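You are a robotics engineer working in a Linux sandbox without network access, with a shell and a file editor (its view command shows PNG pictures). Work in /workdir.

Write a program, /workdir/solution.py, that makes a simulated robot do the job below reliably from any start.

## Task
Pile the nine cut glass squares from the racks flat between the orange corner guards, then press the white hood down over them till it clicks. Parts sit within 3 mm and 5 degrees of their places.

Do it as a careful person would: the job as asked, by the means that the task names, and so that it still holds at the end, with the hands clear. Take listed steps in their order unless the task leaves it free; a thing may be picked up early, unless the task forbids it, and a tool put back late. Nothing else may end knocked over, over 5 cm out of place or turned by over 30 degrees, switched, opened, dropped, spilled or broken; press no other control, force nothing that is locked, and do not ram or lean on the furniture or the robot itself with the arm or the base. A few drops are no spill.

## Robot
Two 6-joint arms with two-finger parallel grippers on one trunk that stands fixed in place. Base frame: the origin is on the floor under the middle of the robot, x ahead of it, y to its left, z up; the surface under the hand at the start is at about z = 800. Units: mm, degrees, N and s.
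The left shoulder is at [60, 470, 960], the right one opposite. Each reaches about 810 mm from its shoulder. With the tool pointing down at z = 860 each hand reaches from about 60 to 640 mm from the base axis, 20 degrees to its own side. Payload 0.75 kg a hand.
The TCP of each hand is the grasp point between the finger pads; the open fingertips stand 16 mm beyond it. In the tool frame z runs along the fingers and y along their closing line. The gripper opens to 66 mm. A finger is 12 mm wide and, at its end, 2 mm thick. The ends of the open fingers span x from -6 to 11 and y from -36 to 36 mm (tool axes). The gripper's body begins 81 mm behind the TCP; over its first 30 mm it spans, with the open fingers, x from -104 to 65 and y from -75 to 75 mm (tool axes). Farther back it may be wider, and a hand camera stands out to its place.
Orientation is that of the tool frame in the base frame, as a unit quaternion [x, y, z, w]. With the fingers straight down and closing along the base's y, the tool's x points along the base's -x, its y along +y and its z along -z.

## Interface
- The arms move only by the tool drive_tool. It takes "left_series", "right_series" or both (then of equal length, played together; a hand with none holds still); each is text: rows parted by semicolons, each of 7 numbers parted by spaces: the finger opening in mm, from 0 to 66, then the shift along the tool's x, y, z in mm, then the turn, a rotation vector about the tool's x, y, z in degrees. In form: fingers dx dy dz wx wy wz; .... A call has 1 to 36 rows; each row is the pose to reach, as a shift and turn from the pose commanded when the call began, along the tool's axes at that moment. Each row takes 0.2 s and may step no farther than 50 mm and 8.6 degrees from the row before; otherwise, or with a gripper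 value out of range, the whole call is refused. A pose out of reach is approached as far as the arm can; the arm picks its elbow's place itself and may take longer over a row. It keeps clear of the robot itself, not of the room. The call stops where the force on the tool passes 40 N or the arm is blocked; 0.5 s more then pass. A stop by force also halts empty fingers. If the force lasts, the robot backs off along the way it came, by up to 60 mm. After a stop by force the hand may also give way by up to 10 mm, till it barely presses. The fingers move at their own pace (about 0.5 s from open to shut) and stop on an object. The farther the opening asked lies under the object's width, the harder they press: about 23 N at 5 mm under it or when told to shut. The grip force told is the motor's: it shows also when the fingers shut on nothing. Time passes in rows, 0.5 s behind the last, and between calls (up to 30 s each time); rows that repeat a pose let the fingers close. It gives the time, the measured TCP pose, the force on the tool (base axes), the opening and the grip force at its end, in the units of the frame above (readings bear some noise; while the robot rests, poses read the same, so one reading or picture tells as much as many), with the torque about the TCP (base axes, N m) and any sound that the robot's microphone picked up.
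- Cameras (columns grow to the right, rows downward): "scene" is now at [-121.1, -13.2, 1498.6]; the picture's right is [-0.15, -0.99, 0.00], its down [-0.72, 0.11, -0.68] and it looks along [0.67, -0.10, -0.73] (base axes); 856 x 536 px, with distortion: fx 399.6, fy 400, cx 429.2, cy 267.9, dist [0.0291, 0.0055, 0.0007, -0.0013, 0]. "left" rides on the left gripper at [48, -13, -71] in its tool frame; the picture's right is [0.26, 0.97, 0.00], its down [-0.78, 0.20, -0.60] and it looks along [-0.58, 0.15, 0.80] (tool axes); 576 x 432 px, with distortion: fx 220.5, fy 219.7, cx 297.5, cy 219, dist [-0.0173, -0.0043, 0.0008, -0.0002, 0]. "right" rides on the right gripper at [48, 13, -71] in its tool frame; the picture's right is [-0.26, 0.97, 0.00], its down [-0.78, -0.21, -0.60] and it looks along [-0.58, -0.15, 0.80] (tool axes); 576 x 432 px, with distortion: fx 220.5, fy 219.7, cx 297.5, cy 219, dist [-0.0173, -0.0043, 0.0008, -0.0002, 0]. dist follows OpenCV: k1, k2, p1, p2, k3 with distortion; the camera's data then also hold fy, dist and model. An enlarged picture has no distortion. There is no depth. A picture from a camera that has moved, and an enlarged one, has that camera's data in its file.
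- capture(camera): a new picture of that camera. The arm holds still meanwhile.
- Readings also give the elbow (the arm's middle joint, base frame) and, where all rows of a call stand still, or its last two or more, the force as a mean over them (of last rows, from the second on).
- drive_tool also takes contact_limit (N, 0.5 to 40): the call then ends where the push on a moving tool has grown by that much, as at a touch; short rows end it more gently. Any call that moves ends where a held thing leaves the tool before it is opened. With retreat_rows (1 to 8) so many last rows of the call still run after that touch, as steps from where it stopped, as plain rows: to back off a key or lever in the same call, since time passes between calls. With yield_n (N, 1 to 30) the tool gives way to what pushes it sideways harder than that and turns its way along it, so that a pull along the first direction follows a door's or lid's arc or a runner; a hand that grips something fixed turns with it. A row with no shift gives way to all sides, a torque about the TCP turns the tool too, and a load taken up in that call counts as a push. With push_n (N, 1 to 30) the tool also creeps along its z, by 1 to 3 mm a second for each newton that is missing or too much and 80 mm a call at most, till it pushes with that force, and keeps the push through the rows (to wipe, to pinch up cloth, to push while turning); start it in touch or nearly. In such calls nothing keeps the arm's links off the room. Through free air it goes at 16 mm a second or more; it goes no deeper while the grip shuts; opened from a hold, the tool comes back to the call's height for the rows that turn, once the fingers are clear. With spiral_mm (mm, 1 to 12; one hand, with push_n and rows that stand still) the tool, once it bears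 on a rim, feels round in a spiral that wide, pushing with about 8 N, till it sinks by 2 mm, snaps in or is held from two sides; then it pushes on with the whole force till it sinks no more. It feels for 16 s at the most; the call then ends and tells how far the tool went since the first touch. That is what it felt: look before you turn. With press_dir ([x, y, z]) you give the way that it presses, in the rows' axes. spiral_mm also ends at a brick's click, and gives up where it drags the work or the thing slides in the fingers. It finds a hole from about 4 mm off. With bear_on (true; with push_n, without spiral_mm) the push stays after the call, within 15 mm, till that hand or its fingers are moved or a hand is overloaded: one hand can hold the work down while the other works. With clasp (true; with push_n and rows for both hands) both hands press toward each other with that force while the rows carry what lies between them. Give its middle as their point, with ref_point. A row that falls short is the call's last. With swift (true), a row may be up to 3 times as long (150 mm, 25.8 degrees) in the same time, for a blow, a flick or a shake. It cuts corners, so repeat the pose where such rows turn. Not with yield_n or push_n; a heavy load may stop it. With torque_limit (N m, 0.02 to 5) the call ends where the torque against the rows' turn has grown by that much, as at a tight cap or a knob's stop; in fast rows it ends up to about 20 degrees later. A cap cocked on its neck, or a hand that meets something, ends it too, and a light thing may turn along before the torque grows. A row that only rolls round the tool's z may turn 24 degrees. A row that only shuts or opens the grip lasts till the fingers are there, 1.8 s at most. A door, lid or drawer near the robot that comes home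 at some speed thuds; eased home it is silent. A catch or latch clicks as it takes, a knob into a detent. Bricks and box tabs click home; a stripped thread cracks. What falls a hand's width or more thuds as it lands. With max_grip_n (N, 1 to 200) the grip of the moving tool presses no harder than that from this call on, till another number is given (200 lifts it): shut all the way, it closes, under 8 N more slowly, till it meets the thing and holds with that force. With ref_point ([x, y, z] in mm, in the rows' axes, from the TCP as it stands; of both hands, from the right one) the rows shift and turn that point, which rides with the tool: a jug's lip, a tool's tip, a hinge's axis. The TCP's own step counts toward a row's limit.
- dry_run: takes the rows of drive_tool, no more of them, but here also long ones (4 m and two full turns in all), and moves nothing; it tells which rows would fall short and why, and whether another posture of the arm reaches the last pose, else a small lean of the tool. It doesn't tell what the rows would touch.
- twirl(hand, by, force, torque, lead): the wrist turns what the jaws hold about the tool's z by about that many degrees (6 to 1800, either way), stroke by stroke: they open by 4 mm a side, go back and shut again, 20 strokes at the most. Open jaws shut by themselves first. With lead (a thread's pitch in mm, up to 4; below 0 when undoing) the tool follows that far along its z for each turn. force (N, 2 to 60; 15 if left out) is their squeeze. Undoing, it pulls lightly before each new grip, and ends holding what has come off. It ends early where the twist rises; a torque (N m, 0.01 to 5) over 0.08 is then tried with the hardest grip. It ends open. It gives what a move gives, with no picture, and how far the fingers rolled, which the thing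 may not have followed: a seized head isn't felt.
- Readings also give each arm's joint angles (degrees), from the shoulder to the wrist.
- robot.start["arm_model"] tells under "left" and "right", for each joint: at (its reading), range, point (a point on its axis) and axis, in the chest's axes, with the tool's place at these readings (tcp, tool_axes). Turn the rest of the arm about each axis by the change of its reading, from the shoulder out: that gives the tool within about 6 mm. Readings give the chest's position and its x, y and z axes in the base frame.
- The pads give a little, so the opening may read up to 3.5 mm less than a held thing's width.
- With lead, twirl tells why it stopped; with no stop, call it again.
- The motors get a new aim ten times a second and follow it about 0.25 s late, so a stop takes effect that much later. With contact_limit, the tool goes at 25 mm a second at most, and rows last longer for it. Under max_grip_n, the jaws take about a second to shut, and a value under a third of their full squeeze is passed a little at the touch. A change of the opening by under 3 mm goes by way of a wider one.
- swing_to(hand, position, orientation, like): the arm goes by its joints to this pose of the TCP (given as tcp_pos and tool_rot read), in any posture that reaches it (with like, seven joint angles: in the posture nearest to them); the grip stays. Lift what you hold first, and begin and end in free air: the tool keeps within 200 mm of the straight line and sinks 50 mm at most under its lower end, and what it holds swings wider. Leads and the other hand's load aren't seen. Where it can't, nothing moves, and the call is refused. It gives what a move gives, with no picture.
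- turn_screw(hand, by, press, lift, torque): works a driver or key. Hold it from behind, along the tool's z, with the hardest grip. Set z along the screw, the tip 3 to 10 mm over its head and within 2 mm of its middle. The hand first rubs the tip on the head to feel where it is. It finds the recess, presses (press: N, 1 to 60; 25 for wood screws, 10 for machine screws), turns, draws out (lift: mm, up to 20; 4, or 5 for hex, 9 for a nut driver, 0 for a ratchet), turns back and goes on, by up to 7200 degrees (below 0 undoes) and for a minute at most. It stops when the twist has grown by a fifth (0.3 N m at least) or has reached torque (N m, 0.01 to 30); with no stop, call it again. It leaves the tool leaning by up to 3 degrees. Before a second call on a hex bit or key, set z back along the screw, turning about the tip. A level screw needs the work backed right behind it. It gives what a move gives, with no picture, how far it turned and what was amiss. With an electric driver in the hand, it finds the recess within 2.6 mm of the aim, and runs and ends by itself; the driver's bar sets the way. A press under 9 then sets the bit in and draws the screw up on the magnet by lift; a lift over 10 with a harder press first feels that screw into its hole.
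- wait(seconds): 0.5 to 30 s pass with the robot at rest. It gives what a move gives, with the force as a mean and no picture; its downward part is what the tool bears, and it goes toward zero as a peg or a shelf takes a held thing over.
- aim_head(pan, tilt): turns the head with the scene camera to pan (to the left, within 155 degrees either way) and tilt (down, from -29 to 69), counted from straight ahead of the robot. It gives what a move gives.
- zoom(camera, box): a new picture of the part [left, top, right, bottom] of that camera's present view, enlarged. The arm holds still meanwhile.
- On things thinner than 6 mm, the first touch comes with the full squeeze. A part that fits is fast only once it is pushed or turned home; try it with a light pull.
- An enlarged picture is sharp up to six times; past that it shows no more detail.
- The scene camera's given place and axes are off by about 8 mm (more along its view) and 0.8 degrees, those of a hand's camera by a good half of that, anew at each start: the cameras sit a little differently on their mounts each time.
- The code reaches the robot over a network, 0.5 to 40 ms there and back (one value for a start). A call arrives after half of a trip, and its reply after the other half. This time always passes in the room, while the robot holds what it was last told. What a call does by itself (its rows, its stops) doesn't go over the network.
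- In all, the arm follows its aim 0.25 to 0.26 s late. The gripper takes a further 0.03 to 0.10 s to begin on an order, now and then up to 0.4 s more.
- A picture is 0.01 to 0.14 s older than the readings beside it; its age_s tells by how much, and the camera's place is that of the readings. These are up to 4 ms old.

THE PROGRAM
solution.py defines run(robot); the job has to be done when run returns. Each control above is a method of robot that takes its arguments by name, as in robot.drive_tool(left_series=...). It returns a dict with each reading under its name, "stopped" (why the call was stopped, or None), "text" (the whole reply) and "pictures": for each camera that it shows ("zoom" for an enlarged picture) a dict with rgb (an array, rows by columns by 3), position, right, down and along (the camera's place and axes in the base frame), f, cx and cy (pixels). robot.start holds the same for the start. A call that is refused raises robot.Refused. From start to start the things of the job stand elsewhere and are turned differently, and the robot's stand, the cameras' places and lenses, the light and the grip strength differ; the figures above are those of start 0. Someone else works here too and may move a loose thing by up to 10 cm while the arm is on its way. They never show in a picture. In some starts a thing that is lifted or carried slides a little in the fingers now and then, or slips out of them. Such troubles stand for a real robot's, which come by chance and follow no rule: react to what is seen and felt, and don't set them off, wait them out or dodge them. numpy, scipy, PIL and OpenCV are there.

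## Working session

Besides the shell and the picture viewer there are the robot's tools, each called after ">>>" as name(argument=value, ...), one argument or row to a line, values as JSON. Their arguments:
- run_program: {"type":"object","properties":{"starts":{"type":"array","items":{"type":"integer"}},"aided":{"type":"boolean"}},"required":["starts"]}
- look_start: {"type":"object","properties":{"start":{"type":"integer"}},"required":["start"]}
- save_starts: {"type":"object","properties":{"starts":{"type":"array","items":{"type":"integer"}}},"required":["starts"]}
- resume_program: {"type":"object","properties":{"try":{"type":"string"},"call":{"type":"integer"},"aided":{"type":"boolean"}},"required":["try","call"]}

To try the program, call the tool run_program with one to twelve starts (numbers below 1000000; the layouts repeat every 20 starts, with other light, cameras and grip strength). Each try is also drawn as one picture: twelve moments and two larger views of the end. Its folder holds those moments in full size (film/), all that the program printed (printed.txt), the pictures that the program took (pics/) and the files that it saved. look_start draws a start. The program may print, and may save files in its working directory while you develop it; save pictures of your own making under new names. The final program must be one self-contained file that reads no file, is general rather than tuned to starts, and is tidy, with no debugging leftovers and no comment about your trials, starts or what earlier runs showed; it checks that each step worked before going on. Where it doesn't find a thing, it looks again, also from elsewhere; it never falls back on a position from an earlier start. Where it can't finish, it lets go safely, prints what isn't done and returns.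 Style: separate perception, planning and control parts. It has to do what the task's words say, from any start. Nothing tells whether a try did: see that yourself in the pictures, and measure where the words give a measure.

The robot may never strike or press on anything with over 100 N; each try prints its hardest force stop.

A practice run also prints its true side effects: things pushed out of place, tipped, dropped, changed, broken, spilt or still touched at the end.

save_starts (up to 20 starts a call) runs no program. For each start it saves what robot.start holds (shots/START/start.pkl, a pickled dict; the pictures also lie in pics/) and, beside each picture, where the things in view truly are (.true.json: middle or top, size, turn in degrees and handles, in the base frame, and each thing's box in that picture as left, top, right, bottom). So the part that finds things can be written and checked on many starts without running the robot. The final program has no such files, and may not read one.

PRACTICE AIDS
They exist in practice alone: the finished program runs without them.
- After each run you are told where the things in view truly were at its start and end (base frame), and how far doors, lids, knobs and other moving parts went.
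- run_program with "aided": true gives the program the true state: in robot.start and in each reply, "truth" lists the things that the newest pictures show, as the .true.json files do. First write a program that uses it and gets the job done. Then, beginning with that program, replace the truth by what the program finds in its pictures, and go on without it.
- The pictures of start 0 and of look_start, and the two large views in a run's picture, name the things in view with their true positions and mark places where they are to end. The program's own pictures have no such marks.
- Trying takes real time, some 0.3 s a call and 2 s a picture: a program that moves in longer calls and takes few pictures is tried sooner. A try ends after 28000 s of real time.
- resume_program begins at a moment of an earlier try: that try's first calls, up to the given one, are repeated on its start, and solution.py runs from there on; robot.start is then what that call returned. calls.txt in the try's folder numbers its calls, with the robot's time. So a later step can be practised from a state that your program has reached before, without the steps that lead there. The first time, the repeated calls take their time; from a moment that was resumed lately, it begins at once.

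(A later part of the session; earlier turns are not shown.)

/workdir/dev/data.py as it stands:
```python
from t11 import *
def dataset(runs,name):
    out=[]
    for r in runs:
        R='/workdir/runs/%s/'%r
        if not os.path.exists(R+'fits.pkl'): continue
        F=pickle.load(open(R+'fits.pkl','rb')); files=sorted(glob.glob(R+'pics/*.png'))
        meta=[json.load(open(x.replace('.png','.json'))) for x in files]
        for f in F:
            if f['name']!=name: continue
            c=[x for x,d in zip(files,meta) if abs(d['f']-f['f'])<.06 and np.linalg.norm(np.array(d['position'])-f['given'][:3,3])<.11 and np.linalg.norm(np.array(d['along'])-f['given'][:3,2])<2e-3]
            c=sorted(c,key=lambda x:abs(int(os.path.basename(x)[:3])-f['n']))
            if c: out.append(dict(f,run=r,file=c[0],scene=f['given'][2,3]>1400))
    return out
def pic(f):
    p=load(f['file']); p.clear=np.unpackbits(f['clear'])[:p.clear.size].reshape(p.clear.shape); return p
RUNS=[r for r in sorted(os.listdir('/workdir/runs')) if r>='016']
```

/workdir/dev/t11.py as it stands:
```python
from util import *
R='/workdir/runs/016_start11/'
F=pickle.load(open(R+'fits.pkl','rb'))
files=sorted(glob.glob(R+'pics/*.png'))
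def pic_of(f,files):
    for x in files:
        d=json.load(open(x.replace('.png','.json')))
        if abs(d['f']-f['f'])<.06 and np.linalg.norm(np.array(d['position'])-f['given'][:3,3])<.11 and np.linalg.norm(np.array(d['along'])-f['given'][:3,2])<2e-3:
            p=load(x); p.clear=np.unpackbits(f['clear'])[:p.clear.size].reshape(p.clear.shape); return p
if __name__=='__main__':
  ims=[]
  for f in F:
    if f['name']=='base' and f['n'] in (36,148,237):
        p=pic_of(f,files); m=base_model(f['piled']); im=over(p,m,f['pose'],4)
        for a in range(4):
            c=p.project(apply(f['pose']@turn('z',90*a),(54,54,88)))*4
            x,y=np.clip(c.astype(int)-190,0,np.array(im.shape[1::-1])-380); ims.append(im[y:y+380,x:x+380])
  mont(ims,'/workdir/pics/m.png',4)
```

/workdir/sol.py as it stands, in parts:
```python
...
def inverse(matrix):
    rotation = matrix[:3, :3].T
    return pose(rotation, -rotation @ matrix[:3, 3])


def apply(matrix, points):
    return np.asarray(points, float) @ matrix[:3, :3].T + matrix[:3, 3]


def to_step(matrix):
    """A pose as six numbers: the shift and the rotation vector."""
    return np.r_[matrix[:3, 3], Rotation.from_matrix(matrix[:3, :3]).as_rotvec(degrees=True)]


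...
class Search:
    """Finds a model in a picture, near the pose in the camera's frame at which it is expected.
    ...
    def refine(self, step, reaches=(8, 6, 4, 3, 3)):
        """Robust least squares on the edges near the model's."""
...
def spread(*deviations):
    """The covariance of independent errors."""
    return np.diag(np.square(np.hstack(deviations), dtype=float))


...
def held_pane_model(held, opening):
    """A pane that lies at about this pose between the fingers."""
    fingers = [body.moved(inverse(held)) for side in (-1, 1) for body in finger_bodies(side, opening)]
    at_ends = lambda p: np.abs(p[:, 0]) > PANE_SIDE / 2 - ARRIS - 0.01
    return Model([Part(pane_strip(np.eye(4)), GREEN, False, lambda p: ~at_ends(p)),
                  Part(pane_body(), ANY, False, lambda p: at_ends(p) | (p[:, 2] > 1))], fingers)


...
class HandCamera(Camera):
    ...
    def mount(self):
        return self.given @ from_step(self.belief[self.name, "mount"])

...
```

View /workdir/pics/m.png

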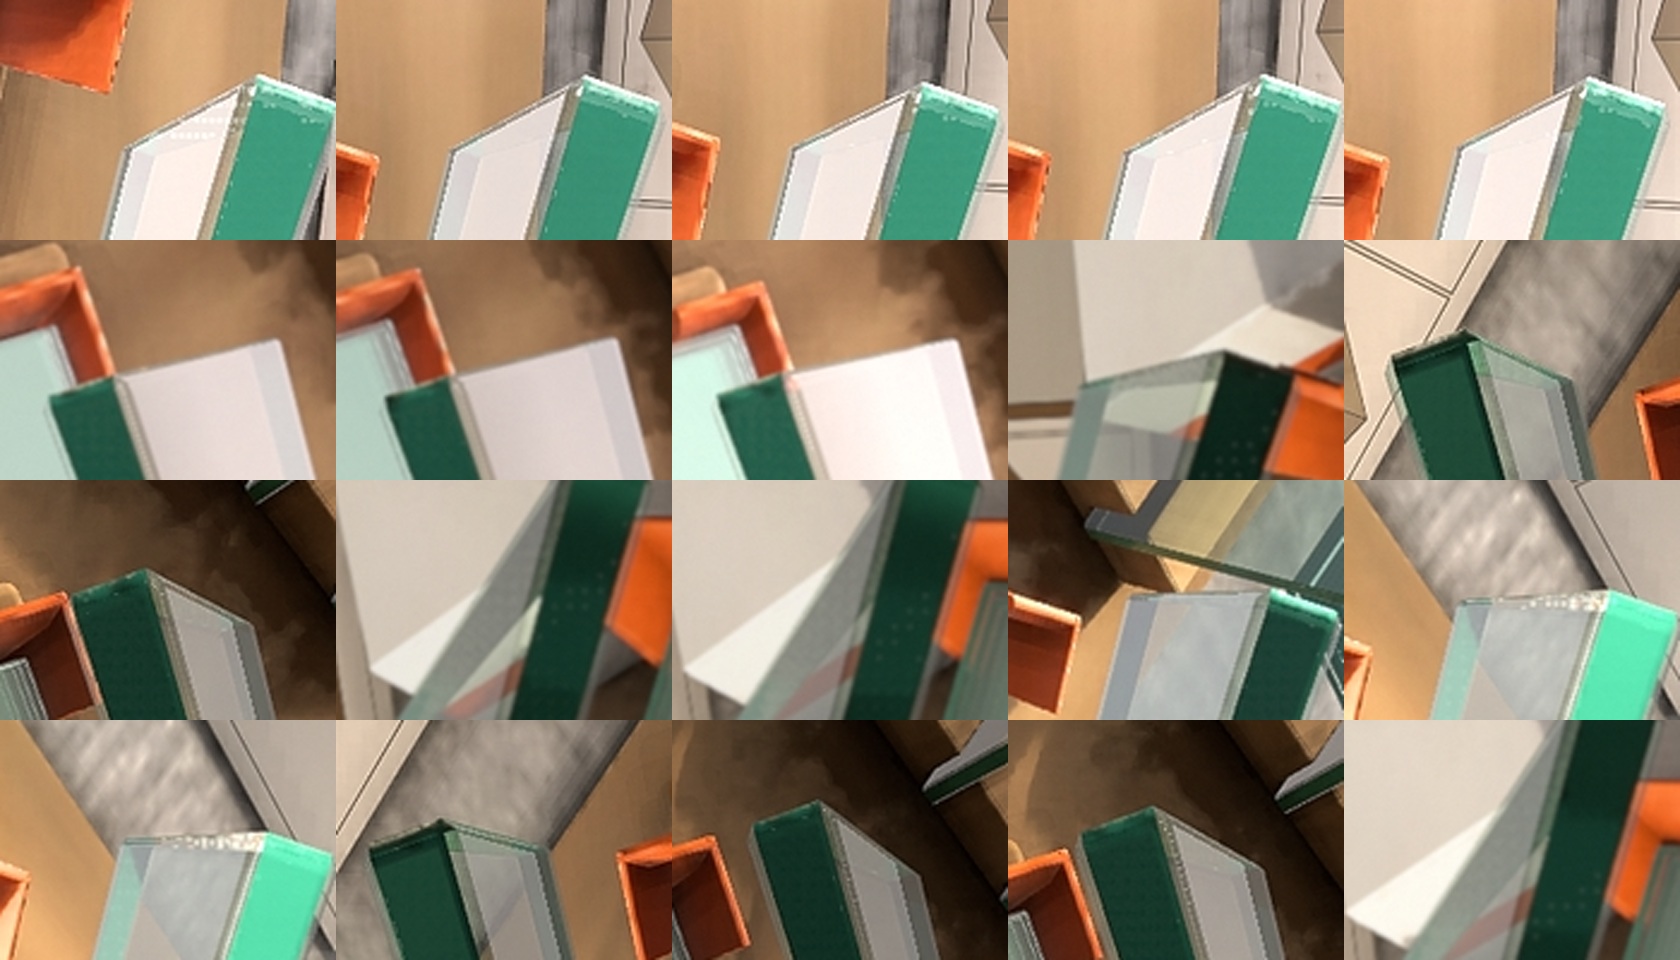

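```bash
cd /workdir/dev; cat > t27.py <<'E'
from data import *
from multiprocessing import Pool
import re
RR=[r for r in RUNS if r>='018']; groups=[]
for r in RR:
    picks=[(int(l.split()[0]),l.split()[3],l) for l in open('/workdir/runs/%s/log.txt'%r) if ' PICK ' in l]
    P=dataset([r],'pane'); s=int(r.split('start')[1])
    for (n,h,l),(m,_,_) in zip(picks,picks[1:]+[(1e9,0,0)]):
        g={}
        for d in P:
            if n<d['n']<=m: g.setdefault(d['n'],d)
        if len(g)>1: groups.append((r,h,s,list(g.values())[:5],mount(s,h)))
def one(v):
    cue,prior,reaches=v; out=[]; sup=[]; mean=[]
    for r,h,s,g,M in groups:
        ref=g[0]['expected']; X=[]
        m=held_pane_model(M@ref,4.4); m=m._replace(parts=[m.parts[0],m.parts[1]._replace(cue=cue)])
        for d in g:
            f=Search(pic(d),m,ref,spread(*prior)).refine(np.zeros(6),reaches); rel=inverse(ref)@f.pose
            X.append(np.r_[apply(rel,(0,0,109))-(0,0,109),to_step(rel)[4]]); sup.append(f.support)
        out.append(np.array(X)-np.median(X,0)); mean.append(np.median(X,0))
    out=np.vstack(out)
    return v,'scatter',out.std(0),'max',np.abs(out).max(0),'mean',np.mean(mean,0),'sd',np.std(mean,0),'sup %.2f %.2f'%(np.mean(sup),np.min(sup))
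print(len(groups))
A=(2.5,.4,1.5,.7,2,.7);B=(2.5,.4,1.5,.7,1,.7);C=(2.5,.7,1.5,1,1,.7)
for r in Pool(2).map(one,[(ANY,A,(8,6,4,3,3)),(GREEN,A,(8,6,4,3,3)),(ANY,B,(8,6,4,3,3)),(GREEN,B,(8,6,4,3,3)),(ANY,B,(5,4,3,3)),(GREEN,C,(8,6,4,3,3))]): print(*r)
E
python3 t27.py
```

```text
48
(2, (2.5, 0.4, 1.5, 0.7, 2, 0.7), (8, 6, 4, 3, 3)) scatter [0.48 0.51 0.24 0.32] max [1.97 2.67 2.23 1.69] mean [-0.35 -0.12  0.88  0.1 ] sd [1.43 0.49 1.04 0.52] sup 0.94 0.46
(1, (2.5, 0.4, 1.5, 0.7, 2, 0.7), (8, 6, 4, 3, 3)) scatter [0.61 0.41 0.37 0.26] max [3.45 3.08 3.26 1.17] mean [-0.04 -0.1   0.38  0.4 ] sd [1.29 0.33 0.82 0.38] sup 0.80 0.46
(2, (2.5, 0.4, 1.5, 0.7, 1, 0.7), (8, 6, 4, 3, 3)) scatter [0.35 0.51 0.24 0.17] max [2.08 2.66 2.25 0.94] mean [-0.33 -0.13  0.89  0.14] sd [1.19 0.48 1.02 0.22] sup 0.94 0.42
(1, (2.5, 0.4, 1.5, 0.7, 1, 0.7), (8, 6, 4, 3, 3)) scatter [0.53 0.42 0.27 0.15] max [3.1  3.07 2.67 0.7 ] mean [-0.34 -0.11  0.44  0.22] sd [1.16 0.34 0.9  0.18] sup 0.80 0.43
(2, (2.5, 0.4, 1.5, 0.7, 1, 0.7), (5, 4, 3, 3)) scatter [0.42 0.43 0.25 0.18] max [1.88 2.32 2.28 0.94] mean [-0.29 -0.12  0.73  0.14] sd [1.13 0.47 0.82 0.29] sup 0.92 0.43
(1, (2.5, 0.7, 1.5, 1, 1, 0.7), (8, 6, 4, 3, 3)) scatter [0.53 0.6  0.18 0.14] max [3.12 4.26 1.93 0.66] mean [-0.32 -0.18  0.24  0.22] sd [1.22 0.43 0.59 0.17] sup 0.80 0.42
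```

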